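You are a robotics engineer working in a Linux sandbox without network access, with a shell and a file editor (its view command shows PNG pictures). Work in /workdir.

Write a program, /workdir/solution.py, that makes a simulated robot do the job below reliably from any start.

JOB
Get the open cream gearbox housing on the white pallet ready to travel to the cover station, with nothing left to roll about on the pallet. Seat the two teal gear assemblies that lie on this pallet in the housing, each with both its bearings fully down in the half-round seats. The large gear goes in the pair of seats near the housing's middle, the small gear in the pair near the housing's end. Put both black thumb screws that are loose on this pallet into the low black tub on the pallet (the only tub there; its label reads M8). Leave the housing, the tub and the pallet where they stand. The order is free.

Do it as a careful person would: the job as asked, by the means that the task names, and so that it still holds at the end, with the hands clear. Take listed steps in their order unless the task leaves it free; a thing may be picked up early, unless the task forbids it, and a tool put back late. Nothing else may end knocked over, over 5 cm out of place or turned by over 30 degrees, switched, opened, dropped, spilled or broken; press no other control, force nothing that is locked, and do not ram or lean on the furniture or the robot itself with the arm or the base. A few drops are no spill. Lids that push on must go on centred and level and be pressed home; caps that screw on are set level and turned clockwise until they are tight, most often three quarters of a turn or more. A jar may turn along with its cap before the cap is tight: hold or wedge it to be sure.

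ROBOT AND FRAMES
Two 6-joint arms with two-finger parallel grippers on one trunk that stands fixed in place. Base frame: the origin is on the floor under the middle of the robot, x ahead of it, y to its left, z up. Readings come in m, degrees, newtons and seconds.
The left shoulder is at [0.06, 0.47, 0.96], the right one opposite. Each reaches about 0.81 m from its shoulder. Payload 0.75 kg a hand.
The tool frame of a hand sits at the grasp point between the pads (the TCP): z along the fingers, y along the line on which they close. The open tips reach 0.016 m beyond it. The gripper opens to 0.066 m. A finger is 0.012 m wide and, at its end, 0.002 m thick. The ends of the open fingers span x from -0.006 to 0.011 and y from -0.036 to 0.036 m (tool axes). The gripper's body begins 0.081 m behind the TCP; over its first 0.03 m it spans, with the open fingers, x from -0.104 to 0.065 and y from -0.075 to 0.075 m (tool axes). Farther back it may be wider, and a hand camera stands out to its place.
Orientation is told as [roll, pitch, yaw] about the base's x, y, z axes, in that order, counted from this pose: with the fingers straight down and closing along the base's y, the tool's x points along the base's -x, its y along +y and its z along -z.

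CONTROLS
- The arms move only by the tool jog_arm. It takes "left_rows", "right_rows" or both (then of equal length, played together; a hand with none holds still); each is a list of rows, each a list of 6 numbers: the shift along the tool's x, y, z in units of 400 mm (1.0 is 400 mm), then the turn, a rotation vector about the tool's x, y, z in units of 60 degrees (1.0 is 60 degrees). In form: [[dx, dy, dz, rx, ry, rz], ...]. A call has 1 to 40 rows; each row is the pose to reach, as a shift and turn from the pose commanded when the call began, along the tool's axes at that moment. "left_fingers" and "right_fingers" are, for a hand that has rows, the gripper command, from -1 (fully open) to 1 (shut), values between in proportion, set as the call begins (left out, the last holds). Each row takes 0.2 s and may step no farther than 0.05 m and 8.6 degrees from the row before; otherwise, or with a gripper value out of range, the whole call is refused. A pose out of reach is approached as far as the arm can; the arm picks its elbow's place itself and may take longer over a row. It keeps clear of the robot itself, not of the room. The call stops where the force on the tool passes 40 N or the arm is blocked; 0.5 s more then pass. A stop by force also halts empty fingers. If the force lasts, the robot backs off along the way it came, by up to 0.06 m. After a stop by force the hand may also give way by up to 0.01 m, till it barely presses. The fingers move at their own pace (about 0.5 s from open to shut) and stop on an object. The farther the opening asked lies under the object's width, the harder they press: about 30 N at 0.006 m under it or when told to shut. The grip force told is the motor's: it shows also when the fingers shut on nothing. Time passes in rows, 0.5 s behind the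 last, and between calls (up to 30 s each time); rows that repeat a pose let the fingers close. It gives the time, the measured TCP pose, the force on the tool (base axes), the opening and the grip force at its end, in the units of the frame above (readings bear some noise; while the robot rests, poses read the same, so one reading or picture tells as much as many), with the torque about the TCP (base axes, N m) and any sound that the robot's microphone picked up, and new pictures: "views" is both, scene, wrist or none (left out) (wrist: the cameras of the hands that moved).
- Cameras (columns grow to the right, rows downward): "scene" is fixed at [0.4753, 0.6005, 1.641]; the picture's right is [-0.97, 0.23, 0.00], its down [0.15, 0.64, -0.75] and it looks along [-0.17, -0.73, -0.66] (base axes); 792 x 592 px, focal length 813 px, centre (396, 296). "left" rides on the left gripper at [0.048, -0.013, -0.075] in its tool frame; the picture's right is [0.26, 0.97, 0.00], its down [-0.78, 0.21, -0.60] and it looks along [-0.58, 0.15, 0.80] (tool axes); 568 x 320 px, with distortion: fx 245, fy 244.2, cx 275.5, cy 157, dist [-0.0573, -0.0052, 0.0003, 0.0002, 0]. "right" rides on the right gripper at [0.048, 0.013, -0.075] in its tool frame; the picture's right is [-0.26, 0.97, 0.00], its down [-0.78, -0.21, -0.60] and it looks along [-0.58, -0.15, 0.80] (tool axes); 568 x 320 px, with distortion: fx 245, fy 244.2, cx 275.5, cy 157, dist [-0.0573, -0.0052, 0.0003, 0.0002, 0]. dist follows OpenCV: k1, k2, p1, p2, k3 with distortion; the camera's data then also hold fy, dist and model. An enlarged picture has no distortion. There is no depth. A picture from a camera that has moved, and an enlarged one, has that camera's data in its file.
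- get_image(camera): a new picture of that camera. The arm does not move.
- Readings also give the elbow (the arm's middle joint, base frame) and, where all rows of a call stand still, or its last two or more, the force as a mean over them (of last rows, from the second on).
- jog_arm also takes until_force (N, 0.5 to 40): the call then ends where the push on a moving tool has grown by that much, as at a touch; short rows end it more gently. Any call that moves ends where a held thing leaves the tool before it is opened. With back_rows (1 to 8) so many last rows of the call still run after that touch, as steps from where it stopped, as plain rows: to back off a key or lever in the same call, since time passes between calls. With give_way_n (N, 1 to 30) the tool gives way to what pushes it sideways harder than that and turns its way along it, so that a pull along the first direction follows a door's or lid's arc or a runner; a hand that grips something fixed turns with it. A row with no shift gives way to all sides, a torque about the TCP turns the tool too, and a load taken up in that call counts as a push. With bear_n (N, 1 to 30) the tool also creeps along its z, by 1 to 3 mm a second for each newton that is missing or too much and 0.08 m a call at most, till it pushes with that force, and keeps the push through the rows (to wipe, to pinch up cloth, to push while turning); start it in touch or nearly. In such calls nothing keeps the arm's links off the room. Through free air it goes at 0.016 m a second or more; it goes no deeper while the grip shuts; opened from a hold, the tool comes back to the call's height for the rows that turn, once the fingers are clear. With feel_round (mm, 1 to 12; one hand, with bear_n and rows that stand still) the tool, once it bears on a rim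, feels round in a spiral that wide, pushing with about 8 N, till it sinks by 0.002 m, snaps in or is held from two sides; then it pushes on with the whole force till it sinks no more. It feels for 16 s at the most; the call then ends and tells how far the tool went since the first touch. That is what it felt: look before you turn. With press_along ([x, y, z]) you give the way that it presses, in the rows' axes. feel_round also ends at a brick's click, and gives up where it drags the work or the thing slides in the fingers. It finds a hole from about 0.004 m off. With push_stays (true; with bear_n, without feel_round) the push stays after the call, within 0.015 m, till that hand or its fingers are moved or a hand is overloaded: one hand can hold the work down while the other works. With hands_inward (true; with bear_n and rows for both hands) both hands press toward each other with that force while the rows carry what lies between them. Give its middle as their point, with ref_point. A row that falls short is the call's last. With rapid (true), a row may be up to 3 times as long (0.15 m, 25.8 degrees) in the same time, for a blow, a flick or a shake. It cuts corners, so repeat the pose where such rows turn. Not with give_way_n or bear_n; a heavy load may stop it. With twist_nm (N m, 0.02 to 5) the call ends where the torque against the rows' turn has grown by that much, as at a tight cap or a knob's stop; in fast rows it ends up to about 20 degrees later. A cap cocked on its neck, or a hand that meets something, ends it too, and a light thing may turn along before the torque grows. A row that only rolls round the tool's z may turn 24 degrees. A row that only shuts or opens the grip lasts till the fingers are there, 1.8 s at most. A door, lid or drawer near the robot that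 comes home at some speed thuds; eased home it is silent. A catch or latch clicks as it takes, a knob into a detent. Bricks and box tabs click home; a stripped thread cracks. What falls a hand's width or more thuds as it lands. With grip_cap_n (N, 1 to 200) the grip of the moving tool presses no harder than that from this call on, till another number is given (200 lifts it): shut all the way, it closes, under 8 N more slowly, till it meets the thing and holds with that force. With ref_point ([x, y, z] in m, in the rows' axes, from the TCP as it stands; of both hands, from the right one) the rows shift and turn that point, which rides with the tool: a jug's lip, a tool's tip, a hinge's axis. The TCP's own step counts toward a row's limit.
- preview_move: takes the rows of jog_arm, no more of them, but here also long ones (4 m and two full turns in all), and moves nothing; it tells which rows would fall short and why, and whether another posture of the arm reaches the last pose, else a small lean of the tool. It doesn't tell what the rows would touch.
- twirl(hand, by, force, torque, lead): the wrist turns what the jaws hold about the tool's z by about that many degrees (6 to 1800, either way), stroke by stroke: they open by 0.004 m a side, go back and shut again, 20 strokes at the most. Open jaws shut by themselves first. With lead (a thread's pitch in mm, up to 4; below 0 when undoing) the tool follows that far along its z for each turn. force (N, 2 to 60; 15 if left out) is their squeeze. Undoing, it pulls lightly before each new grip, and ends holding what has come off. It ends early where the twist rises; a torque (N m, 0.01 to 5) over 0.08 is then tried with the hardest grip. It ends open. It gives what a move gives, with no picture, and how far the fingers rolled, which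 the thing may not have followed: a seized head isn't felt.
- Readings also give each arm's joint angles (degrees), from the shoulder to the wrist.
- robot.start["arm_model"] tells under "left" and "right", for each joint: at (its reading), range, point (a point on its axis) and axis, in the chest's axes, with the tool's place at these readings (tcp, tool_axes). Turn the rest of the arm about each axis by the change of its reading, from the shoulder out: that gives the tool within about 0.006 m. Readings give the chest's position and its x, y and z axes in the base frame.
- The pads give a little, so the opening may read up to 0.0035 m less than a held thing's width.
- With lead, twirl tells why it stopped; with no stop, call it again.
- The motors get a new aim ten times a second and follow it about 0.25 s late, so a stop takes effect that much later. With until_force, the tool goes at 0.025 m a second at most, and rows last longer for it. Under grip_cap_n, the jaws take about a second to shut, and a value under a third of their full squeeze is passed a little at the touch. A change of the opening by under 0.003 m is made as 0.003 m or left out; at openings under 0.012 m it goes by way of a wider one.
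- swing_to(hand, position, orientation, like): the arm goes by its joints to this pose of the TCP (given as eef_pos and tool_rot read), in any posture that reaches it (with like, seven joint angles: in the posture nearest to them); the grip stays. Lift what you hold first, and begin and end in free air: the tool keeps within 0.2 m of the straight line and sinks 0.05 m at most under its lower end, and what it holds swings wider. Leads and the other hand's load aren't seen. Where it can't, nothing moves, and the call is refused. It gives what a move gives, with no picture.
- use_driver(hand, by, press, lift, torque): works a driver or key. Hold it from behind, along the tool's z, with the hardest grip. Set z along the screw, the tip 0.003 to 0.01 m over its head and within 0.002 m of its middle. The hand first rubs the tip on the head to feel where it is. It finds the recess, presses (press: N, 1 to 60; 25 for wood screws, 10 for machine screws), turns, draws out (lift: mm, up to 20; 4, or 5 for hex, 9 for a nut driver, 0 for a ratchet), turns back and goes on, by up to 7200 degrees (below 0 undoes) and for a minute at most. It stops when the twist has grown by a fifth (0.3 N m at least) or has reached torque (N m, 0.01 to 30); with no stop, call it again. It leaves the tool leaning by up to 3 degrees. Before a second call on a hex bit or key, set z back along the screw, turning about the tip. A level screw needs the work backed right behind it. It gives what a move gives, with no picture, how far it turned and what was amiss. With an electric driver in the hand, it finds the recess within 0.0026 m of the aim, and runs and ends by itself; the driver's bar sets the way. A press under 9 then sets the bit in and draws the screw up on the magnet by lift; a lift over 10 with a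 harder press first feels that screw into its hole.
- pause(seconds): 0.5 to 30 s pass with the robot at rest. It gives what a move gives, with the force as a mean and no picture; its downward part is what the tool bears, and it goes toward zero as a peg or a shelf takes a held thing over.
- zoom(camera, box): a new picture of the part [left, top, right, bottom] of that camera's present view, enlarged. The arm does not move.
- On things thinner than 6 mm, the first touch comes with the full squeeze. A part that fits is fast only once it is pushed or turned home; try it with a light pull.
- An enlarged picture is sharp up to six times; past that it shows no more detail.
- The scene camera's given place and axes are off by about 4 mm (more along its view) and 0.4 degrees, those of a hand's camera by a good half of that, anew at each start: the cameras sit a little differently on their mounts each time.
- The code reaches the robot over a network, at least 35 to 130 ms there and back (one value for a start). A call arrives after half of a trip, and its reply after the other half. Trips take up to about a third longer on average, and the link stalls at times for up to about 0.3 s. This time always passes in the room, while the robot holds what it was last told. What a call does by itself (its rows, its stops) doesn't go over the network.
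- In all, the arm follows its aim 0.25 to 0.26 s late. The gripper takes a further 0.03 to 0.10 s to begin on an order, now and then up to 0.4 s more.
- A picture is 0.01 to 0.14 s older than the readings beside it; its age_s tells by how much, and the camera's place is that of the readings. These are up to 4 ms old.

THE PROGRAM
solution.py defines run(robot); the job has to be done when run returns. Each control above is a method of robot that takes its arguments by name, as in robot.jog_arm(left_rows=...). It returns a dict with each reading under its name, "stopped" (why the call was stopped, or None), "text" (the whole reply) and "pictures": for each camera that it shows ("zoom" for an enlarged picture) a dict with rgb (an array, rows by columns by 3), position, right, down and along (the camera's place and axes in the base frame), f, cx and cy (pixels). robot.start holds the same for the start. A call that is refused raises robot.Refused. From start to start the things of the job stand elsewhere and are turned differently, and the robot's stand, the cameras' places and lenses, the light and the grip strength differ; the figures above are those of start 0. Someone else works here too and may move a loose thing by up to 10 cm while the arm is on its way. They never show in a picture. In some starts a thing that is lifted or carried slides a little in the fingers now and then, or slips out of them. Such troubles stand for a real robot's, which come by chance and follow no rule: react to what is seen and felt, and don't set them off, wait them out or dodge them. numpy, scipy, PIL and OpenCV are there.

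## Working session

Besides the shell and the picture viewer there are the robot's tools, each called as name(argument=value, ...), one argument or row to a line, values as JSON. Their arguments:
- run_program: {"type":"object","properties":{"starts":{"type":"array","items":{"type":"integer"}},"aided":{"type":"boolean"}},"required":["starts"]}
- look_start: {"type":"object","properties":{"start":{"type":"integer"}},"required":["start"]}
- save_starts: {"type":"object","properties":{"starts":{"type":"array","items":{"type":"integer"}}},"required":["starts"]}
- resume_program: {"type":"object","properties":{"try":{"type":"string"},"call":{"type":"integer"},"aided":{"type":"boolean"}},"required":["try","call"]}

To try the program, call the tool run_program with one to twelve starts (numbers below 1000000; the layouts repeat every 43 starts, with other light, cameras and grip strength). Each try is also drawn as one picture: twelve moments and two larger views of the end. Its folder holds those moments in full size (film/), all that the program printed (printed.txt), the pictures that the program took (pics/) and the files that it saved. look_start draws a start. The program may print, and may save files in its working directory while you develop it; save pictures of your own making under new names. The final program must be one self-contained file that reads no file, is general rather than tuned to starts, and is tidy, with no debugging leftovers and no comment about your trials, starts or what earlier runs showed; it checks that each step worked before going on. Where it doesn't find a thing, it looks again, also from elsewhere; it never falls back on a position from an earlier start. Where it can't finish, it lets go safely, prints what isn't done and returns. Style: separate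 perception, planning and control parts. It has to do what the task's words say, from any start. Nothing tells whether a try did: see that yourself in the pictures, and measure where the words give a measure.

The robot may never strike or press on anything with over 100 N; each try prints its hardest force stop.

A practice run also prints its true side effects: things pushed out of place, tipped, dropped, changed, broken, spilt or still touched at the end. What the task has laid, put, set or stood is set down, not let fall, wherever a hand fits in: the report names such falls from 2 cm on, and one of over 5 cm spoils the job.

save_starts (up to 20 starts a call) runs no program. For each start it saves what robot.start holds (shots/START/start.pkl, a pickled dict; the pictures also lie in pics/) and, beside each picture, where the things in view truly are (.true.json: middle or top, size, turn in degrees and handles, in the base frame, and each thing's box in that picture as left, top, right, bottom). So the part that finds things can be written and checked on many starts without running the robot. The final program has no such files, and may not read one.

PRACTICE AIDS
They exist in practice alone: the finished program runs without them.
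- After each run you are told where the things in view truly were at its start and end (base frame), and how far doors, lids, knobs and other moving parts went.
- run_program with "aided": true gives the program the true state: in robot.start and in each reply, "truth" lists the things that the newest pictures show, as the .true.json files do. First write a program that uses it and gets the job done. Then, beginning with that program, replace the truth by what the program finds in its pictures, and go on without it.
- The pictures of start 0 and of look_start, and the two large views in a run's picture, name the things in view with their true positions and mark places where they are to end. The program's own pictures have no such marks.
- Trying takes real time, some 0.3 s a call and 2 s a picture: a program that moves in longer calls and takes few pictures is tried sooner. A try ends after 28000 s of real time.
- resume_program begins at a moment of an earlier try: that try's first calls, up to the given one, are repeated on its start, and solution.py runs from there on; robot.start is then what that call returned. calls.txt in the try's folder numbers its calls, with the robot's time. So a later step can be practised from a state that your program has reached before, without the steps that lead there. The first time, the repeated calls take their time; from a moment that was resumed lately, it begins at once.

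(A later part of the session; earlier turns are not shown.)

```bash
cd /workdir && cat src/a_geometry.py src/b_shapes.py
```

```text
"""Seat two gear assemblies in the gearbox housing and put two thumb screws into the tub.

Parts: geometry, shapes, perception, planning, control, and the job itself.
Lengths are in metres; a pose is a 4 x 4 matrix.
"""
import collections
import functools
import itertools

import cv2
import numpy as np
from scipy.linalg import block_diag
from scipy.spatial import ConvexHull
from scipy.spatial.transform import Rotation

# ======================================================================================
# Geometry: these take single vectors and poses as well as stacks of them
# ======================================================================================

MM = 0.001
DEG = np.pi / 180
X, Y, Z = np.eye(3)


def norm(v):
    return np.linalg.norm(v, axis=-1)


def unit(v):
    return np.asarray(v, float) / np.maximum(norm(v), 1e-12)[..., None]


def dot(a, b):
    return np.sum(a * b, axis=-1)


def times(amounts, vectors):
    return np.asarray(amounts)[..., None] * vectors


def grid(*choices):
    """All combinations of the choices, as one array for each."""
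    return [values.ravel() for values in np.meshgrid(*choices, indexing="ij")]


def rotation(vector):
    return Rotation.from_rotvec(np.array(vector, float)).as_matrix()


def rotate(matrix, vector):
    return (matrix @ np.asarray(vector)[..., None])[..., 0]


def pose_of(position=(0, 0, 0), axes=np.eye(3)):
    pose = np.zeros(np.broadcast_shapes(np.shape(position)[:-1], axes.shape[:-2]) + (4, 4))
    pose[..., :3, :3], pose[..., :3, 3], pose[..., 3, 3] = axes, position, 1
    return pose


def flat_pose(position, yaw):
    return pose_of(position, rotation(times(yaw, Z)))


def yaw_of(pose):
    return np.arctan2(pose[..., 1, 0], pose[..., 0, 0])


def axes_from(z, y):
    """Right-handed axes with this z, and y as near to the given one as it can be."""
    z = unit(z)
    y = unit(y - times(dot(z, y), z))
    return np.stack(np.broadcast_arrays(np.cross(y, z), y, z), axis=-1)


def inverse(pose):
    back = np.swapaxes(pose[..., :3, :3], -1, -2)
    return pose_of(-rotate(back, pose[..., :3, 3]), back)


def apply(pose, points):
    """Many points under one pose, or one point under many poses."""
    return np.asarray(points) @ np.swapaxes(pose[..., :3, :3], -1, -2) + pose[..., :3, 3]


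def shifted(pose, shift):
    return pose_of(pose[..., :3, 3] + shift, pose[..., :3, :3])


def turned(pose, vector, pivot=None):
    """The pose turned by a rotation vector about a point (left out: about its own origin)."""
    pivot = pose[..., :3, 3] if pivot is None else pivot
    turn = rotation(vector)
    return pose_of(pivot + rotate(turn, pose[..., :3, 3] - pivot), turn @ pose[..., :3, :3])


def difference(start, end):
    """Shift and rotation vector, six numbers, that take one pose to another."""
    return np.append(end[:3, 3] - start[:3, 3], Rotation.from_matrix(end[:3, :3] @ start[:3, :3].T).as_rotvec())


def remoteness(start, end):
    """The distance between two poses, a turn counting as the way that it moves the hand."""
    change = difference(start, end)
    return np.hypot(norm(change[:3]), 0.2 * norm(change[3:]))


def changed(pose, change, pivot=None):
    return shifted(turned(pose, change[..., 3:], pivot), change[..., :3])


def carry_over(lever):
    """The matrix that turns a small shift and turn at one point into those at a point this far from it."""
    return np.block([[np.eye(3), np.cross(lever, np.eye(3))], [np.zeros((3, 3)), np.eye(3)]])


def turn_onto(a, b):
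    """The shortest rotation vector that takes direction a to direction b."""
    axis = np.cross(unit(a), unit(b))
    return times(np.arctan2(norm(axis), dot(unit(a), unit(b))), unit(axis))


# ======================================================================================
# Shapes: what the parts and the gripper look like, and the room they take up
# ======================================================================================

PALLET_TOP = 0.92
LIGHT, TEAL = 0, 1  # picture channels that edges are looked for in


class Edges:
    """Points on a body's edges, each with its tangent and a direction into the face it bounds.

    sign tells whether that face is higher (1) or lower (-1) in the channel, or either (0).
    """

    def __init__(self, rows):
        self.rows = rows
        self.point, self.tangent, self.inward = rows[:, 0:3], rows[:, 3:6], rows[:, 6:9]
        self.channel, self.sign = rows[:, 9].astype(int), rows[:, 10]

    def __len__(self):
        return len(self.rows)

    def __getitem__(self, which):
        return Edges(self.rows[which])

    @staticmethod
    def make(point, tangent, inward, channel, sign):
        columns = [np.broadcast_to(v, point.shape) for v in (point, tangent, inward)]
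        return Edges(np.hstack(columns + [np.tile([channel, sign], (len(point), 1))]))

    @staticmethod
    def join(parts):
        return Edges(np.vstack([part.rows for part in parts]))


def line_edge(start, end, inward, sign, channel=LIGHT, step=2.5 * MM):
    start, end = np.asarray(start, float), np.asarray(end, float)
    count = max(1, int(norm(end - start) / step))
    share = (np.arange(count)[:, None] + 0.5) / count
    return Edges.make(start + share * (end - start), unit(end - start), inward, channel, sign)


def arc_edge(centre, u, v, radius, span, sign, step=2.5 * MM):
    """An arc from direction u towards v; the face it bounds lies inside it."""
    count = max(3, int(radius * span / step))
    angle = (np.arange(count)[:, None] + 0.5) / count * span
    out = np.cos(angle) * u + np.sin(angle) * v
    return Edges.make(centre + radius * out, np.cos(angle) * v - np.sin(angle) * u, -out, LIGHT, sign)


def box_distance(points, low, high, corner=0.0):
    """Signed distance to a box whose upright edges are rounded."""
    low, high = np.asarray(low, float), np.asarray(high, float)
    q = np.abs(points - (low + high) / 2) - (high - low) / 2
    a, b = q[..., 0] + corner, q[..., 1] + corner
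    side = np.hypot(np.maximum(a, 0), np.maximum(b, 0)) + np.minimum(np.maximum(a, b), 0) - corner
    return extruded(side, q[..., 2])


def extruded(side, end):
    return np.hypot(np.maximum(side, 0), np.maximum(end, 0)) + np.minimum(np.maximum(side, end), 0)


def box_surface(low, high, step):
    axes = [np.linspace(a, b, 2 + int((b - a) / step)) for a, b in zip(low, high)]
    points = np.stack(np.meshgrid(*axes), axis=-1).reshape(-1, 3)
    return points[np.any((points == low) | (points == high), axis=1)] * MM


def lying(height, yaws, pitch=0.0):
    """Poses at a height above the pallet's top, pitched, then turned by each of the yaws, in degrees."""
    return flat_pose((PALLET_TOP + height) * Z, np.array(yaws) * DEG) @ pose_of(axes=rotation(pitch * DEG * Y))


class Pallet:
    """Origin in the middle of the top face, a rectangle with its corners cut off."""
    name = "pallet"
    rests = lying(0.0, range(-6, 7, 2))
    radius = 0.25
    half = np.array([191, 175]) * MM
    cut = 36 * MM

    def __init__(self):
        quarter = [self.half * (1, 0), self.half - (0, self.cut), self.half - (self.cut, 0), self.half * (0, 1)]
        parts = []
        for signs in itertools.product((-1, 1), repeat=2):
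            corners = [np.append(corner * signs, 0) for corner in quarter]
            parts += [line_edge(a, b, -unit(a + b), 1, step=step * MM) for a, b, step in zip(corners, corners[1:], (7, 3, 7))]
        self._edges = Edges.join(parts)

    def edges(self, eye):
        return self._edges

    def beyond(self, points):
        """How far outside the outline the points are, seen from above."""
        q = np.abs(points[..., :2]) - self.half
        return np.maximum(q.max(axis=-1), (q.sum(axis=-1) + self.cut) / np.sqrt(2))

    def spots(self, step, border):
        """A grid of points on the top face that keep this far inside the outline."""
        spots = np.stack(grid(*(np.arange(-half + border, half - border, step) for half in self.half), [0.0]), axis=1)
        return spots[self.beyond(spots) < MM - border]

    def distance(self, points):
        return np.maximum(self.beyond(points), points[..., 2])


class Housing:
    """Origin in the middle of the top face, x along the shafts, y towards the roomy end."""
    name = "housing"
    rests = lying(78 * MM, range(0, 360, 4))
    least_share, least_count = 0.7, 120
    radius = 0.125
    seat_y = {"large gear": 13.5 * MM, "small gear": -52.5 * MM}

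    def __init__(self):
        parts = []
        for side in (-1, 1):
            def across(y, x0, x1, inward):
                parts.append(line_edge(np.array([side * x0, y, 0]) * MM, np.array([side * x1, y, 0]) * MM, inward * Y, 1))

            def along(x, y0, y1, inward):
                parts.append(line_edge(np.array([side * x, y0, 0]) * MM, np.array([side * x, y1, 0]) * MM, side * inward * X, 1))

            for y0, y1 in ((-84.7, -63.3), (-41.7, 2.7), (24.3, 48.5)):  # outer lips
                along(66.8, y0 + 1, y1 - 1, -1)
                across(y0, 54.5, 66, 1)
                across(y1, 54.5, 66, -1)
            for y0, y1 in ((-76, -64), (-41, -29), (-10, 2), (25, 37)):
                along(53.2, y0, y1, 1)
            for y0, y1 in ((-28.5, -10.5), (37.5, 82.7)):  # lands beside the seats
                along(30, y0 + 1, y1 - 1, 1)
            along(52, 50, 87, -1)
            for seat in (13.5, -52.5):
                across(seat + 24, 31, 52, 1)
                across(seat - 24, 31, 52, -1)
                for x, radius in ((30, 24), (53.2, 10.8), (66.8, 10.8)):
                    parts.append(arc_edge(np.array([side * x, seat, 0]) * MM, Y, -Z, radius * MM, np.pi, 0, 4 * MM))
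            for end, inner in ((1, 82.7), (-1, -84.9)):  # end flanges
                across(inner, 0, 29, end)
                across(end * 110.5, 0, 27, -end)
                parts.append(arc_edge(np.array([side * 27, end * 85.5, 0]) * MM, side * X, end * Y, 25 * MM, np.pi / 2, 1))
        for y in (101.5, -98.5):  # brass inserts
            parts.append(arc_edge(y * MM * Y, X, Y, 3.4 * MM, 2 * np.pi, -1, 2 * MM))
        self._edges = Edges.join(parts)

    def edges(self, eye):
        return self._edges

    def distance(self, points):
        p = points / MM
        x, y, z = np.abs(p[..., 0]), p[..., 1], p[..., 2]
        solid = np.minimum.reduce([box_distance(p, (-52, -110.5, -8), (52, 110.5, 0), 25),
                                   box_distance(p, (-45, -98, -78), (45, 96, 0), 12),
                                   box_distance(p, (-56, -108, -78), (56, 106, -72), 18),
                                   box_distance(p, (-67, -84.7, -32), (67, 48.5, 0))])
        off_axis = np.hypot(np.minimum(np.abs(y - 13.5), np.abs(y + 52.5)), z)
        hollow = np.minimum.reduce([box_distance(p, (-30, -84.9, -72), (30, 82.7, 200)),
                                    extruded(off_axis - 24, x - 53), off_axis - 10.8])
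        return np.maximum(solid, -hollow) * MM

    def seat(self, gear_name):
        return self.seat_y[gear_name] * Y


class Tub:
    """Origin in the middle of its underside. Its corners and its foot are rounded."""
    name = "tub"
    rests = lying(0.0, range(0, 180, 6))
    least_share, least_count = 0.7, 70
    colour, swatch = "black", box_surface((-62, -42, 5), (62, 42, 48), 20)
    radius = 0.1
    half = np.array([69.5, 49.5]) * MM
    height, floor, wall, rounding = 52 * MM, 3 * MM, 2 * MM, 4.5 * MM
    spots = np.stack(grid(np.arange(-45, 46, 15) * MM, np.arange(-26, 27, 13) * MM, [floor]), axis=1)

    def edges(self, eye):
        parts, core = [], self.half - self.rounding
        for out, run, reach, length in ((X, Y, *core), (Y, X, *core[::-1])):
            for normal in (out, -out):
                ends, foot = (length - 2 * MM) * run, reach * normal + self.rounding * Z
                if (eye - foot) @ normal > self.rounding:
                    outward = unit((eye - foot)[2] * normal - (eye - foot) @ normal * Z)
                    outline = foot + self.rounding * outward
                else:
                    outward = unit(normal + Z)
                    outline = (reach + self.rounding - 0.5 * MM) * normal + self.height * Z
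                    floor = (reach + 1.5 * MM) * normal + (self.floor + MM) * Z  # it shows lighter than the walls
                    parts.append(line_edge(floor - ends, floor + ends, -normal, 1, step=5 * MM))
                parts.append(line_edge(outline - ends, outline + ends, -outward, -1, step=3 * MM))
        for signs in itertools.product((-1, 1), repeat=2):
            corner = np.append(core * signs, 0)
            for outward in np.outer((-1, 1), unit(np.cross(Z, eye - corner))):
                if np.all(outward[:2] * signs > 0):
                    outline = corner + self.rounding * outward
                    parts.append(line_edge(outline + 5 * MM * Z, outline + 50 * MM * Z, -outward, -1, step=3 * MM))
        return Edges.join(parts)

    def inset(self, points):
        """How far within the walls the points are, seen from above."""
        return (self.half - self.wall - np.abs(points[..., :2])).min(axis=-1)

    def contains(self, point):
        return bool(self.inset(point) > -self.wall and point[2] < self.height)

    def distance(self, points):
        core, inner = self.half - self.rounding, self.half - self.wall
        solid = np.maximum(box_distance(points, (*-core, self.rounding), (*core, 1.0)) - self.rounding, points[..., 2] - self.height)
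        return np.maximum(solid, -box_distance(points, (*-inner, self.floor), (*inner, 1.0), 3 * MM))


class Spindle:
    """A row of cylinders along x, each given as start, end, radius and rounding in mm, and its look."""
    LOOKS = {"teal": (TEAL, 1), "dark": (LIGHT, -1), "metal": (LIGHT, 0)}

    def __init__(self, name, cylinders, grip_width, step):
        self.name, self.grip_width, self.step = name, grip_width * MM, step * MM
        self.cylinders = [(*np.array(sizes) * MM, look) for *sizes, look in cylinders]
        self.radius = max(np.hypot(max(-a, b), r) for a, b, r, *_ in self.cylinders)
        _, _, girth, _, self.colour = self.cylinders[0]
        self.swatch = arc_edge(0 * X, Y, Z, max(girth - 4 * MM, 0.8 * girth), 2 * np.pi, 0, girth / 4).point
        self.surface = np.vstack([arc_edge(x * X, Y, Z, r, 2 * np.pi, 0, max(r / 4, 3 * MM)).point
                                  for a, b, r, *_ in self.cylinders for x in np.linspace(a, b, 2 + int((b - a) / 0.01))])

    def edges(self, eye):
        """The outline as seen from the eye."""
        off_axis = max(np.hypot(eye[1], eye[2]), 1e-6)
        parts = []
        for start, end, radius, rounding, look in self.cylinders:
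            if look is None:
                continue
            channel, sign = self.LOOKS[look]
            for side in (-1, 1) if off_axis > radius else ():
                angle = np.arctan2(eye[2], eye[1]) + side * np.arccos(radius / off_axis)
                out = np.array([0, np.cos(angle), np.sin(angle)])
                parts.append(line_edge((start + MM) * X + radius * out, (end - MM) * X + radius * out, -out, sign, channel, 0.6 * self.step))
            for x, normal in ((start, -X), (end, X)):
                if self.distance(x * X + MM * normal + radius * Y) < 0:
                    continue
                rim = arc_edge(x * X - rounding * normal, Y, Z, radius - rounding - 2 * MM * (look == "teal"), 2 * np.pi, sign, self.step)
                side_on, end_on = dot(rim.point - eye, rim.inward), dot(eye - rim.point, normal)
                out = unit(times(np.abs(side_on), normal) - times(np.abs(end_on), rim.inward))
                parts.append(Edges.make(rim.point + rounding * out, rim.tangent, -out, channel, sign)[side_on * end_on < 0])
        return Edges.join(parts)

    def distance(self, points):
        x, r = points[..., 0], np.hypot(points[..., 1], points[..., 2])
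        return np.minimum.reduce([extruded(r - radius + rounding, np.abs(x - (a + b) / 2) - (b - a) / 2 + rounding) - rounding
                                  for a, b, radius, rounding, _ in self.cylinders])


class Gear(Spindle):
    """Origin in the middle of the wheel; the long end of the shaft points along x."""
    least_share, least_count = 0.52, 70
    span = 44 * MM  # from the middle to the middle of a bearing
    odd_spread = 15  # how far in height, mm, it may be from the odd resting pose it is found in

    def __init__(self, name, mass, wheel_radius, wheel_width, hub_radius, short_end, grip_radii):
        discs = [(-wheel_width / 2, wheel_width / 2, wheel_radius, 0, "teal"), (-51, -37, 23.5, 1, "metal"), (37, 51, 23.5, 1, "metal")]
        shaft = [(-37, 37, hub_radius, 0, "dark"), (-short_end, -51, 6.85, 0.5, "dark"), (51, 88.5, 6.85, 0.5, "dark")]
        super().__init__(name, discs + shaft, wheel_width, 2.5)
        self.mass, self.discs = mass, Spindle(name, discs, wheel_width, 2.5)
        self.grip_radii = np.array(grip_radii) * MM  # how far from the axis the fingertips may take the wheel
        self.rests = lying(wheel_radius * MM, range(0, 360, 8))
        self.odd_rests = np.vstack([lying(height * MM, range(0, 360, 8), pitch) for pitch in (-16, 0, 16)
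                                    for height in (wheel_radius, 85, 78 + wheel_radius)])

    def edges(self, eye):
        """The outline, and the rims of the bearings' black seals, which lie a little deeper than their faces."""
        parts = [super().edges(eye)]
        for x, way in ((-51, -1), (-37, 1), (37, -1), (51, 1)):
            sight = unit(eye - x * MM * X)
            if way * sight[0] > 0.2:
                parts.append(arc_edge((x * X + 0.9 * sight * (0, 1, 1) / abs(sight[0])) * MM, Y, Z, 19.6 * MM, 2 * np.pi, -1, self.step))
        return Edges.join(parts)


class Screw(Spindle):
    """Origin in the middle of the knob; x points away from the shank."""
    least_share, least_count = 0.7, 40
    span, mass, odd_spread = 14 * MM, 0.0, 1.5
    length, middle, ends = 34 * MM, -11.5 * MM * X, np.outer((-28.5, 5.5), MM * X)
    rests = lying(28.5 * MM, [0], -90)
    odd_rests = np.vstack([lying(9 * MM, range(0, 360, 20), -5), lying(5.5 * MM, [0], 90)])

    def __init__(self):
        super().__init__("thumb screw", [(-5.5, 5.5, 9, 0.7, "dark"), (-11.5, -5.5, 5.5, 0, None), (-28.5, -11.5, 3, 0.5, "metal")], 18, 1.5)


PALLET, HOUSING, TUB, SCREW = Pallet(), Housing(), Tub(), Screw()
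LARGE_GEAR, SMALL_GEAR = Gear("large gear", 0.3, 46, 24, 14.1, 66, (23, 28, 33)), Gear("small gear", 0.17, 24, 27, 12, 59, (15,))
GEARS = LARGE_GEAR, SMALL_GEAR


class Convex:
    """A convex solid given by its corners."""

    def __init__(self, corners):
        self.corners = np.asarray(corners, float)
        self.planes = ConvexHull(self.corners).equations
        self.radius = norm(self.corners).max()

    def distance(self, points):
        return (points @ self.planes[:, :3].T + self.planes[:, 3]).max(axis=-1)


class Body:
    """A shape at a pose."""

    def __init__(self, shape, pose):
        self.shape, self.pose = shape, pose

    @property
    def position(self):
        return self.pose[:3, 3]

    def distance(self, points):
        return self.shape.distance((points - self.position) @ self.pose[:3, :3])

    def nudge(self, change):
        self.pose = changed(self.pose, change)


FULL_GAP = 66 * MM
TIPS = np.array([4, 0, 16]) * MM  # the point between the fingertips, in the tool frame
# Sections of a finger in the tool frame, mm: z, least and greatest x, inner and outer y from the jaw.
FINGER_SECTIONS = [(16, -0.9, 8.9, 0.1, 2.3), (-24, -14.9, 17.2, 4.0, 19.4), (-36, -20, 20, 5, 24),
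                   (-50, -27, 29, 6, 27), (-75, -28, 27, 6.5, 27)]
# Boxes round the rail, the wrist, the camera and the bracket opposite it, mm.
HAND_BOXES = [((-20, -76, -104), (20, 76, -73)), ((-40, -36, -200), (36, 36, -95)),
              ((20, -27, -96), (66, 27, -72)), ((-116, -24, -140), (-60, 24, -94))]


def finger_corners(sections, side):
    """Corners of each section, in order round it, for the jaw at y = 0."""
    return np.array([[(x0, side * y0, z), (x1, side * y0, z), (x1, side * y1, z), (x0, side * y1, z)]
                     for z, x0, x1, y0, y1 in sections]) * MM


class Fingertips:
    """The outlines of both fingertips as their own hand's camera sees them."""
    radius = 0.1

    def __init__(self, gap):
        parts = []
        for side in (-1, 1):
            tip, back = finger_corners(FINGER_SECTIONS[:2], side) + side * gap / 2 * Y
            parts += [line_edge(tip[2], back[2], -X, -1, step=2 * MM), line_edge(tip[0], back[0], side * Y, -1, step=2 * MM),
                      line_edge(tip[0] + MM * X, tip[1] - MM * X, side * Y - Z, -1, step=0.8 * MM)]
        self._edges = Edges.join(parts)

    def edges(self, eye):
        return self._edges

    def distance(self, points):
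        return np.full(points.shape[:-1], 1.0)


FINGER_PARTS = [(side, Convex(finger_corners(part, side).reshape(-1, 3)))
                for side in (-1, 1) for part in (FINGER_SECTIONS[:3], FINGER_SECTIONS[2:])]


def finger_surface(side):
    levels = np.array([16, 12, 8, 4, 0, -5, -10, -16, -24, -30, -36, -43, -50, -58, -66, -75])
    table = np.array(FINGER_SECTIONS)[::-1]
    corners = finger_corners(np.stack([np.interp(levels, table[:, 0], column) for column in table.T], axis=1), side)
    return np.vstack([corners + share * (np.roll(corners, 1, axis=1) - corners) for share in (0, 1 / 3, 2 / 3)]).reshape(-1, 3)


FINGER_SURFACES = {side: finger_surface(side) for side in (-1, 1)}
HAND_SURFACE = np.vstack([box_surface(low, high, 16) for low, high in HAND_BOXES])


def finger_points(gap):
    return np.vstack([points + side * gap / 2 * Y for side, points in FINGER_SURFACES.items()])


class Bulk:
    """The room that a hand takes up with its fingers at some gap, and with a load posed in the tool frame."""

    def __init__(self, gap, load=None):
        self.parts = [Body(part, pose_of(side * gap / 2 * Y)) for side, part in FINGER_PARTS]
        self.points = np.vstack([finger_points(gap), HAND_SURFACE])
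        if load:
            self.parts.append(load)
            self.points = np.vstack([self.points, apply(load.pose, load.shape.surface)])

    def screens(self, tool):
        """The bodies that block the view of the hand's own camera."""
        return [Body(part.shape, tool @ part.pose) for part in self.parts]
```

```bash
cd /workdir && cat src/c_perception.py
```

```text
# ======================================================================================
# Perception
# ======================================================================================

def camera_pose(picture):
    """The reported pose of a picture's camera: x right, y down, z along the view."""
    return pose_of(picture["position"], axes_from(np.array(picture["along"]), np.array(picture["down"])))


class Camera:
    """A pinhole camera at a pose."""

    def __init__(self, pose, focal, centre, size):
        self.pose, self.focal, self.centre, self.size = pose, focal, np.array(centre), np.array(size)

    def at(self, pose):
        return Camera(pose, self.focal, self.centre, self.size)

    @property
    def eye(self):
        return self.pose[:3, 3]

    def project(self, points):
        local = (points - self.eye) @ self.pose[:3, :3]
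        return self.centre + self.focal * local[..., :2] / np.maximum(local[..., 2:], 1e-3)

    def ray(self, pixels):
        flat = (np.asarray(pixels, float) - self.centre) / self.focal
        return unit(np.concatenate([flat, np.ones_like(flat[..., :1])], axis=-1) @ self.pose[:3, :3].T)

    def on_level(self, pixels, height):
        ray = self.ray(pixels)
        return self.eye + ray * (height - self.eye[2]) / np.minimum(ray[..., 2:], -1e-3)

    def inside(self, pixels, margin=3):
        return np.all((pixels >= margin) & (pixels <= self.size - 1 - margin), axis=-1)


class View(Camera):
    """An undistorted picture, with its camera."""
    BINS = 16

    def __init__(self, rgb, pose, focal, centre):
        super().__init__(pose, focal, centre, rgb.shape[1::-1])
        self.rgb = rgb
        red, green, blue = cv2.split(cv2.GaussianBlur(self.rgb.astype(np.float32), (0, 0), 0.8))
        self.light = 0.4 * red + 0.4 * green + 0.2 * blue
        self.teal = np.clip((np.minimum(green, 1.25 * blue) - red) / (green + red + 25), 0, 0.35)
        level = cv2.GaussianBlur(self.light, (0, 0), 6) + 40
        self.gradients = [(cv2.Sobel(channel, cv2.CV_32F, 1, 0) / 8 * gain, cv2.Sobel(channel, cv2.CV_32F, 0, 1) / 8 * gain)
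                          for channel, gain in ((self.light, 1 / level), (self.teal, 2.5))]
        self._responses = {}
        self.offset, self.carrier, self.place = None, self.pose, np.eye(4)

    @staticmethod
    def of(picture):
        return View(picture["rgb"], camera_pose(picture), picture["f"], (picture["cx"] - 0.5, picture["cy"] - 0.5))

    def plumb(self, middle, half, step):
        """The square round a point as seen from the same eye looking straight down, a pixel to a step on its level."""
        count = int(2 * half / step)
        camera = Camera(pose_of(self.eye, np.diag([1.0, -1.0, -1.0])), (self.eye - middle)[2] / step, (0, 0), (count, count))
        camera.centre = count / 2 - camera.project(middle)
        pixels = np.stack(np.meshgrid(range(count), range(count)), axis=-1)
        source = self.project(camera.on_level(pixels, middle[2])).astype(np.float32)
        smooth = cv2.GaussianBlur(self.rgb, (0, 0), 0.3 * step * self.focal / norm(self.eye - middle))
        return View(cv2.remap(smooth, source, None, cv2.INTER_LINEAR, borderValue=(90, 90, 90)), camera.pose, camera.focal, camera.centre)

    def mount(self, offset, carrier, place):
        """Put the camera at its place on a carrier whose reported pose is off by the offset."""
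        self.offset, self.carrier, self.place = offset, carrier, place
        self.pose = offset.true(carrier) @ place
        return self

    @staticmethod
    def sample(image, pixels):
        pixels = np.asarray(pixels, np.float32)
        grid = pixels.reshape(len(pixels), -1, 2)
        return cv2.remap(image, grid, None, cv2.INTER_LINEAR, borderMode=cv2.BORDER_REPLICATE).reshape(pixels.shape[:-1])

    def shows(self, colour, points):
        """Which of the points appear in the colour: teal, dark or black."""
        pixels = self.project(points)
        if colour == "teal":
            return self.sample(self.teal, pixels) > 0.12
        return self.sample(self.light, pixels) < {"dark": 0.52, "black": 0.4}[colour] * np.percentile(self.light, 90)

    def response(self, channel, direction, either_way, slack):
        """How well each pixel lies near an edge that rises in one of BINS directions."""
        key = (channel, direction % (self.BINS // 2) if either_way else direction, either_way, slack)
        if key not in self._responses:
            angle = 2 * np.pi * direction / self.BINS
            gx, gy = self.gradients[channel]
            size = np.hypot(gx, gy) + 1e-6
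            agreement = (gx * np.float32(np.cos(angle)) + gy * np.float32(np.sin(angle))) / size
            agreement = np.abs(agreement) if either_way else np.maximum(agreement, 0)
            value = agreement ** 6 * size ** 2 / (size ** 2 + 0.015 ** 2)
            value = cv2.dilate(value, np.ones((2 * slack - 1,) * 2, np.uint8))
            self._responses[key] = cv2.GaussianBlur(value, (0, 0), 0.7 * slack)
        return self._responses[key]


def unobstructed(points, eye, bodies, margin):
    """Which points can be seen from the eye past the bodies, found by walking along each ray."""
    length = norm(eye - points)
    direction = (eye - points) / length[:, None]
    clear = np.ones(len(points), bool)
    for body in bodies:
        nearest = np.sum((body.position - points) * direction, axis=1)
        miss = norm(points + direction * nearest[:, None] - body.position)
        rays = np.flatnonzero(clear & (miss < body.shape.radius + margin))
        walked = np.maximum(2 * MM, nearest[rays] - body.shape.radius)
        end = np.minimum(length[rays], nearest[rays] + body.shape.radius)
        for _ in range(45):
            going = walked < end
            rays, walked, end = rays[going], walked[going], end[going]
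            if not len(rays):
                break
            room = body.distance(points[rays] + direction[rays] * walked[:, None])
            hit = room < margin
            clear[rays[hit]] = False
            walked = np.where(hit, np.inf, walked + np.maximum(room - margin, 1.5 * MM))
    return clear


def in_sight(camera, points, bodies):
    """Which points lie well within the camera's picture and behind none of the bodies."""
    seen = camera.inside(camera.project(points), 12)
    seen[seen] = unobstructed(points[seen], camera.eye, bodies, -0.15 * MM)
    return seen


def visible_edges(view, body, others, margin=1.5 * MM):
    """The body's edges that neither it nor the other bodies hide."""
    edges = body.shape.edges(apply(inverse(body.pose), view.eye))
    points = apply(body.pose, edges.point)
    keep = unobstructed(points, view.eye, [body], -0.15 * MM)
    keep[keep] = unobstructed(points[keep], view.eye, others, margin)
    return edges[keep]


def project_edges(view, pose, edges):
    """Pixels of the edges, and their normals in the picture, pointing up the expected slope."""
    pixels = view.project(apply(pose, edges.point))
    tangent = unit(view.project(apply(pose, edges.point + 1e-4 * edges.tangent)) - pixels)
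    inward = view.project(apply(pose, edges.point + 1e-4 * edges.inward)) - pixels
    normal = tangent[:, ::-1] * (1, -1)
    flip = np.where(np.sum(normal * inward, axis=1) < 0, -1, 1) * np.where(edges.sign < 0, -1, 1)
    return pixels, normal * flip[:, None]


def slide_edges(view, pose, edges, reach, slack=2):
    """How well the edges match when slid over the picture by up to reach pixels each way."""
    pixels, normal = project_edges(view, pose, edges)
    direction = np.round(np.arctan2(normal[:, 1], normal[:, 0]) / (2 * np.pi) * View.BINS).astype(int) % View.BINS
    total = np.zeros((2 * reach + 1,) * 2, np.float32)
    for (u, v), channel, way, sign in zip(np.round(pixels).astype(int), edges.channel, direction, edges.sign):
        u0, u1 = max(u - reach, 0), min(u + reach + 1, view.size[0])
        v0, v1 = max(v - reach, 0), min(v + reach + 1, view.size[1])
        if u0 < u1 and v0 < v1:
            patch = view.response(channel, way, sign == 0, slack)[v0:v1, u0:u1]
            total[v0 - v + reach:v1 - v + reach, u0 - u + reach:u1 - u + reach] += patch if sign else 0.6 * patch
    total /= max(len(edges), 1)
    _, score, _, place = cv2.minMaxLoc(total)
    return score, np.array(place, float) - reach


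def match_edges(view, pose, edges, reach):
    """For each edge point: how far along its normal the picture's edge lies, and how strong it is."""
    pixels, normal = project_edges(view, pose, edges)
    offsets = np.arange(-reach - 0.5, reach + 0.6, 0.5)
    spots = pixels[:, None] + offsets[None, :, None] * normal[:, None]
    slope = np.zeros(spots.shape[:2])
    for channel, (gx, gy) in enumerate(view.gradients):
        these = edges.channel == channel
        if these.any():
            x, y = view.sample(gx, spots[these]), view.sample(gy, spots[these])
            rise = x * normal[these, :1] + y * normal[these, 1:]
            slope[these] = rise * (rise / (np.hypot(x, y) + 1e-6)) ** 4
    slope = np.where(edges.sign[:, None] == 0, np.abs(slope), slope)
    before, here, after = slope[:, :-2], slope[:, 1:-1], slope[:, 2:]
    strength = np.where((here >= before) & (here > after) & (here > 0.004), here / (np.abs(here) + 0.02), 0)
    best = np.argmax(strength * np.exp(-0.5 * (offsets[1:-1] / (0.7 * reach)) ** 2), axis=1)
    row = np.arange(len(best))
    before, here, after = before[row, best], here[row, best], after[row, best]
    fine = 0.25 * (before - after) / np.minimum(before - 2 * here + after, -1e-9)
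    return pixels, normal, offsets[1:-1][best] + np.clip(fine, -0.5, 0.5), strength[row, best] * view.inside(pixels)


class Fit:
    """A fitted pose, with the share of the edges in view that match and their number."""
    DOUBTFUL = {HOUSING: 0.6, TUB: 0.56, LARGE_GEAR: 0.42, SMALL_GEAR: 0.42, SCREW: 0.45}  # glints and shadows hide edges

    def __init__(self, shape, pose, share=0.0, count=0, information=None):
        self.pose, self.share, self.count, self.information = pose, share, count, information
        self.evidence = count * (share - self.DOUBTFUL.get(shape, 0.5))


def fit_edges(view, body, others, covariance, prior=None):
    """Refine a body's pose on the picture's edges.

    covariance tells how far the pose may be from the prior: three shifts and three turns, base axes.
    """
    pose, prior = body.pose, body.pose if prior is None else prior
    stiffness = np.linalg.inv(covariance)
    blur = 1.5 if body.shape is TUB else 1.0  # its rounded edges run into shadow
    for step, reach in enumerate(blur * np.array([5, 4, 3, 2.5, 2, 2, 1.5])):
        if step % 3 == 0:
            edges = visible_edges(view, Body(body.shape, pose), others)
            edges = edges[view.inside(view.project(apply(pose, edges.point)))]
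            if len(edges) < 8:
                return Fit(body.shape, pose)
        pixels, normal, offset, strength = match_edges(view, pose, edges, reach)
        points = apply(pose, edges.point)
        pull = np.stack([np.sum((view.project(points + 1e-5 * axis) - pixels) * normal, axis=1) / 1e-5 for axis in (X, Y, Z)], axis=1)
        jacobian = np.hstack([pull, np.cross(points - pose[:3, 3], pull)])
        back, change = difference(pose, prior), np.zeros(6)
        for _ in range(4):
            weight = strength / (1 + ((offset - jacobian @ change) / (0.4 * reach)) ** 2) ** 2
            information = jacobian.T @ (weight[:, None] * jacobian) + stiffness
            change = np.linalg.solve(information, jacobian.T @ (weight * offset) + stiffness @ back)
        pose = changed(pose, change)
    matched = (strength > 0.25) & (np.abs(offset - jacobian @ change) < blur * np.clip(0.6 * MM * norm(pull), 1.0, 1.6))
    return Fit(body.shape, pose, matched.mean(), int(matched.sum()), information - stiffness)


def fit_near(view, body, others, covariance, reach, spins=(0.0,), depths=(1.0,)):
    """Fit a body that may show up to reach pixels from where it is expected, and turned in the picture."""
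    edges = visible_edges(view, body, others)
    edges = edges[view.inside(view.project(apply(body.pose, edges.point)), -reach)]
    if len(edges) < 8:
        return Fit(body.shape, body.pose)
    edges = edges[::1 + len(edges) // 220]
    pivot = apply(body.pose, edges.point.mean(axis=0))
    sight, tries = pivot - view.eye, []
    for spin, depth in itertools.product(spins, depths):
        pose = shifted(turned(body.pose, spin * unit(sight), pivot), (depth - 1) * sight)
        score, slide = slide_edges(view, pose, edges, reach)
        tries.append((score, turned(pose, turn_onto(sight, view.ray(view.project(pivot) + slide)), view.eye)))
    tries.sort(key=lambda t: -t[0])
    fits = [fit_edges(view, Body(body.shape, pose), others, covariance, body.pose) for _, pose in tries[:3]]
    return max(fits, key=lambda fit: fit.share * fit.count)


def spread_of(shift, turn):
    """A covariance from standard deviations in mm and degrees, one for all axes or one for each."""
    return np.diag(np.concatenate([np.broadcast_to(shift, 3) * MM, np.broadcast_to(turn, 3) * DEG]) ** 2)


def fit_expected(view, body, others, covariance):
    """Fit a body within the room that the covariance leaves it; None if too little of it is in view."""
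    edges = visible_edges(view, body, others)
    points = apply(body.pose, edges.point)
    points = points[view.inside(view.project(points))]
    if len(points) < 25:
        return None
    middle = points.mean(axis=0)
    sight, distance = unit(middle - view.eye), norm(middle - view.eye)
    carry = carry_over(middle - body.position)[:3]
    shift = carry @ covariance @ carry.T
    along = np.sqrt(sight @ shift @ sight)
    across = np.sqrt(max(np.trace(shift) - along ** 2, 0))
    spin = np.sqrt(sight @ covariance[3:, 3:] @ sight)
    size = view.focal * np.sqrt(np.mean(norm(points - middle) ** 2)) / distance

    def steps(deviation):
        count = min(int(2 * deviation * size / 5 + 0.5), 2)
        return np.arange(-count, count + 1) * 2 * deviation / (count + 0.5)

    reach = int(np.clip(2.5 * view.focal * across / distance, 10, 70))
    return fit_near(view, body, others, covariance, reach, steps(spin), 1 + steps(along / distance))


def search(view, shape, poses, reach, others, covariance):
    """Slide a shape level from each of the poses, by up to reach; returns the best places with their fits, the clearest first."""
    step, places = min(shape.radius / 50, 2.5 * MM), poses[:, :3, 3]
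    middle = (places.min(axis=0) + places.max(axis=0)) / 2
    plumb = view.plumb(middle, np.abs(places - middle).max() + reach + 2 * shape.radius, step)
    tries = []
    for pose in poses:
        edges = visible_edges(plumb, Body(shape, pose), [])
        score, slide = slide_edges(plumb, pose, edges[::1 + len(edges) // 150], int(reach / step))
        tries.append((score, pose_of(plumb.on_level(plumb.project(pose[:3, 3]) + slide, pose[2, 3]), pose[:3, :3])))
    bodies = []
    for _, pose in sorted(tries, key=lambda t: -t[0]):
        if len(bodies) < 8 and all(norm(pose[:3, 3] - body.position) > 8 * MM or pose[:3, 0] @ body.pose[:3, 0] < 0.95 for body in bodies):
            bodies.append(Body(shape, pose))
    return sorted(((body, fit_near(view, body, others, covariance, 6)) for body in bodies), key=lambda found: -found[1].evidence)


def likely_poses(view, shape, rests, pallet, others, cell):
    """The resting poses, placed in each cell of the pallet where the view shows the shape's colour."""
    poses, spots = [], apply(pallet.pose, PALLET.spots(4 * MM, -8 * MM))
    for height in np.unique(rests[:, 2, 3]):
        spots[:, 2] = height
        likely = spots[view.shows(shape.colour, spots)]
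        cells = np.unique(np.round(likely[in_sight(view, likely, others)] * (1, 1, 0) / cell), axis=0) * cell
        poses += [shifted(rest, place) for rest in rests[rests[:, 2, 3] == height] for place in cells]
    return np.array(poses)


def colouring(view, body, others):
    """The share of the body that is in sight, and the share of that which shows its colour."""
    points = apply(body.pose, body.shape.swatch)
    seen = in_sight(view, points, others)
    return seen.mean(), view.shows(body.shape.colour, points[seen]).mean() if seen.any() else 0.0


def coloured(view, body, others):
    in_view, in_colour = colouring(view, body, others)
    return in_view > 0.35 and in_colour > 0.6


def vanished(view, body, others):
    in_view, in_colour = colouring(view, body, others)
    return in_view > 0.8 and in_colour < 0.3


class Offset:
    """How far the true pose of the scene camera lies from the reported one."""
    PRIOR = spread_of(5, 0.5)

    def __init__(self):
        self.values = np.zeros(len(self.PRIOR))

    def basis(self, reported):
        """The shift and turn that each of the values stands for, as columns."""
        return np.eye(6)

    def true(self, reported):
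        return changed(reported, self.basis(reported) @ self.values)

    def reported(self, true):
        guess = true
        for _ in range(2 if true.ndim > 2 else 3):
            guess = changed(true, -self.basis(guess) @ self.values)
        return guess

    def nudge(self, change):
        self.values = self.values + change


class HandOffset(Offset):
    """The same for a hand: the errors of six joints, a shift fixed in the tool, and a rest in base axes."""
    PRIOR = block_diag(np.diag([1.0, 1.0, 1.0, 3.0, 3.0, 3.0]) ** 2 * DEG ** 2, np.eye(3) * (1.2 * MM) ** 2, spread_of(2.5, 0.2))

    def __init__(self, jacobian):
        super().__init__()
        self.jacobian = jacobian

    def basis(self, reported):
        basis = np.zeros(reported.shape[:-2] + (6, 15))
        basis[..., :6], basis[..., :3, 6:9], basis[..., 9:] = self.jacobian(reported), reported[..., :3, :3], np.eye(6)
        return basis

    @staticmethod
    def drift(distance, sag):
        """What the offset may change by when the hand moves this far and the joints sag by this angle."""
        return block_diag(np.diag([0, sag, sag, sag, sag, 0]) ** 2, np.zeros((3, 3)),
                          spread_of(min(0.15 + 8 * distance, 1.2), min(0.03 + 1.5 * distance, 0.25)))


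class Belief:
    """A Kalman filter over the poses of the things and the offsets of the cameras that see them."""

    def __init__(self):
        self.sizes, self.covariance = {}, np.zeros((0, 0))

    def slot(self, member):
        start = sum(itertools.islice(self.sizes.values(), list(self.sizes).index(member)))
        return slice(start, start + self.sizes[member])

    def add(self, member, covariance):
        self.sizes[member] = len(covariance)
        self.covariance = block_diag(self.covariance, covariance)

    def remove(self, member):
        slot = self.slot(member)
        self.covariance = np.delete(np.delete(self.covariance, slot, 0), slot, 1)
        del self.sizes[member]

    def loosen(self, members, covariance):
        """Allow for one unknown change that these members share."""
        for a, b in itertools.product(members, repeat=2):
            self.covariance[self.slot(a), self.slot(b)] += covariance

    def _sighting(self, view, body):
        """How the pose in which the view shows the body depends on the members, and its covariance."""
        model = np.zeros((6, len(self.covariance)))
        model[:, self.slot(body)] = np.eye(6)
        model[:, self.slot(view.offset)] = -carry_over(body.position - view.carrier[:3, 3]) @ view.offset.basis(view.carrier)
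        return model, model @ self.covariance @ model.T + spread_of(0.4, 0.25)

    def expected(self, view, body):
        return self._sighting(view, body)[1]

    def update(self, view, body, fit):
        model, expected = self._sighting(view, body)
        gain = self.covariance @ model.T @ np.linalg.inv(expected)
        left = np.linalg.inv(np.linalg.inv(expected) + fit.information)
        change = gain @ difference(body.pose, fit.pose)
        self.covariance -= gain @ (expected - left) @ gain.T
        for member in self.sizes:
            member.nudge(change[self.slot(member)])
        view.mount(view.offset, view.carrier, view.place)


def convincing(fit, body, covariance):
    """Whether a fit rests on enough matching edges, and lies within the room that the covariance leaves."""
    if fit is None or fit.evidence < 8:
        return False
    change = difference(body.pose, fit.pose)
    return change @ np.linalg.solve(covariance, change) < 30


def fit_held(view, held, tool, screens):
    """The pose of a held thing, which may have slid in the fingers or, if heavy, swung round; None if it does not show."""
    swings = np.array([0, 25, -25, 50, -50, 75, -75] if held.shape.mass else []) * DEG
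    swung = [Body(held.shape, turned(held.pose, swing * tool[:3, 1], apply(tool, TIPS - 4 * MM * Z))) for swing in swings]
    for guesses, spread in (([held], spread_of(3, 4)), (swung, spread_of(5, 10))):
        fits = [(fit_expected(view, guess, screens, spread), guess) for guess in guesses]
        fits = [fit for fit, guess in fits if convincing(fit, guess, spread)]
        if fits:
            return max(fits, key=lambda fit: fit.evidence).pose
    return None


class World:
    """The pallet and the things on it, as far as they are known."""
    WORKSPACE = np.array([0.52, 0.05, 0.0])  # the middle of the ground that the arms share
    RESTING = spread_of((30, 30, 0.6), (0.3, 0.3, 5))  # how far a thing may be from the usual resting pose it is found in

    def __init__(self):
        self.belief, self.pallet, self.things = Belief(), None, []
        self.doubted = set()  # things that may no longer be where they were
        self.screws_in_tub = 0
        self.mirages = []  # places where a screw was made out from afar, but not from near by
        self.hints = []  # places where something showed, but not clearly
        self.backdrop = None  # the scene as it was first seen

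    def add(self, body, covariance):
        self.things.append(body)
        self.belief.add(body, covariance)

    def remove(self, body):
        self.things.remove(body)
        self.doubted.discard(body)
        self.belief.remove(body)

    def dismiss(self, body):
        """Forget a thing that is not borne out."""
        self.remove(body)
        self.mirages += [body.position] * (body.shape is SCREW)

    def all(self, shape):
        return [body for body in self.things if body.shape is shape]

    def one(self, shape):
        return next(iter(self.all(shape)), None)

    def others(self, body):
        return [other for other in self.things if other is not body]

    def missing(self):
        """The shapes of the things that are not accounted for."""
        shapes = [shape for shape in (HOUSING, TUB, *GEARS) if self.one(shape) in self.doubted | {None}]
        return [PALLET] * (self.pallet is None) + shapes + [SCREW] * (2 - self.screws_in_tub - len(self.all(SCREW)))

    def stir(self):
        """Allow for a push having rolled the pallet along its track, and shifted the things on it."""
        self.belief.loosen(self.things, spread_of((0.5, 4, 0), 0))
        for body in self.things:
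            self.belief.loosen([body], spread_of((1, 1, 0), (0, 0, 0.5)))

    def observe(self, view, screens):
        """Learn from the things that the view shows about where they are expected, the clearest first; returns them."""
        seen, pending = [], self.things
        while True:
            spreads = {body: self.belief.expected(view, body) for body in pending}
            fits = {body: fit_expected(view, body, screens + self.others(body), spreads[body]) for body in pending}
            good = [body for body in pending if convincing(fits[body], body, spreads[body])]
            if not good:
                self.doubted -= set(seen)
                return seen
            seen.append(max(good, key=lambda body: fits[body].evidence))
            self.belief.update(view, seen[-1], fits[seen[-1]])
            pending = [body for body in pending if fits[body] and body not in seen]

    def regain(self, view, screens):
        """If the view shows the housing clearly, but not where expected, doubt the camera's offset and the pallet's place."""
        def fit():
            return fit_expected(view, housing, screens + self.others(housing), self.belief.expected(view, housing))

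        housing, covariance = self.one(HOUSING), self.belief.covariance.copy()
        near = housing and fit()
        if near and near.share < 0.55:
            self.belief.loosen([view.offset], view.offset.PRIOR)
            self.belief.loosen(self.things, spread_of((0, 10, 0), 0))
            far = fit()
            if far.share > 0.75 and far.count > 45:
                self.mirages = []
            else:
                self.belief.covariance = covariance

    def plausible(self, view, body, others):
        """Whether a loose thing would be on the pallet, in a free place that shows its colour."""
        if body.shape is SCREW and any(TUB.contains(apply(inverse(tub.pose), body.position)) for tub in self.all(TUB)):
            return False
        if body.shape not in self.missing() and coloured(self.backdrop, body, []):  # one more must be new to the scene
            return False
        swatch = apply(body.pose, body.shape.swatch)
        return (PALLET.beyond(apply(inverse(self.pallet.pose), body.position)) < 2 * MM and coloured(view, body, others)
                and all(other.distance(swatch).min() > -5 * MM for other in others))

    def find(self, view, screens, shape, fallen=False):
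        """Search the view for one more screw, or for the one thing of another shape."""
        former = None if shape is SCREW else self.one(shape)
        others, spread = screens + self.others(former), spread_of((30, 30, shape.odd_spread), 10) if fallen else self.RESTING
        if shape is HOUSING:
            poses, reach = shifted(shape.rests, self.WORKSPACE), 0.3
        else:
            cell = min(shape.radius, 60 * MM)
            poses, reach = likely_poses(view, shape, shape.odd_rests if fallen else shape.rests, self.pallet, others, cell), 0.6 * cell
        for body, fit in search(view, shape, poses, reach, others, spread + spread_of(4, 0.6)) if len(poses) else []:
            doubt = 0.08 * sum(norm(fit.pose[:3, 3] - place) < 12 * MM for place in self.mirages)
            clear = fit.share > shape.least_share + doubt and fit.count > shape.least_count
            if not ((clear or fit.evidence > 10) and (shape is HOUSING or self.plausible(view, Body(shape, fit.pose), others))):
                continue
            if clear:
                if former:
                    self.remove(former)
                    former.pose, body = body.pose, former
                self.add(body, spread)
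                self.belief.update(view, body, fit_edges(view, Body(shape, fit.pose), others, self.belief.expected(view, body), body.pose))
                return True
            self.hints.append(fit.pose[:3, 3])
        return False

    def find_pallet(self, view, screens):
        """Search the view for the pallet that the housing stands on."""
        poses = shifted(PALLET.rests, self.one(HOUSING).position * (1, 1, 0))
        _, fit = search(view, PALLET, poses, 0.17, screens + self.things, spread_of((10, 10, 5), (0.5, 0.5, 2)))[0]
        if fit.share > 0.6 and fit.count > 80:
            self.pallet = Body(PALLET, flat_pose(fit.pose[:3, 3] * (1, 1, 0) + PALLET_TOP * Z, yaw_of(fit.pose)))

    def locate(self, view, screens):
        """Search the view for the housing and for the pallet, as far as they are missing."""
        if HOUSING in self.missing():
            self.find(view, screens, HOUSING)
        if self.pallet is None and self.one(HOUSING):
            self.find_pallet(view, screens)

    def survey(self, view, screens, fallen):
        """Search the view for everything that is missing; if told so, also for what may have fallen."""
        self.locate(view, screens)
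        for shape in self.missing() if self.pallet else ():
            if shape is not HOUSING and not self.find(view, screens, shape) and fallen and shape is not TUB:
                self.find(view, screens, shape, fallen)
```

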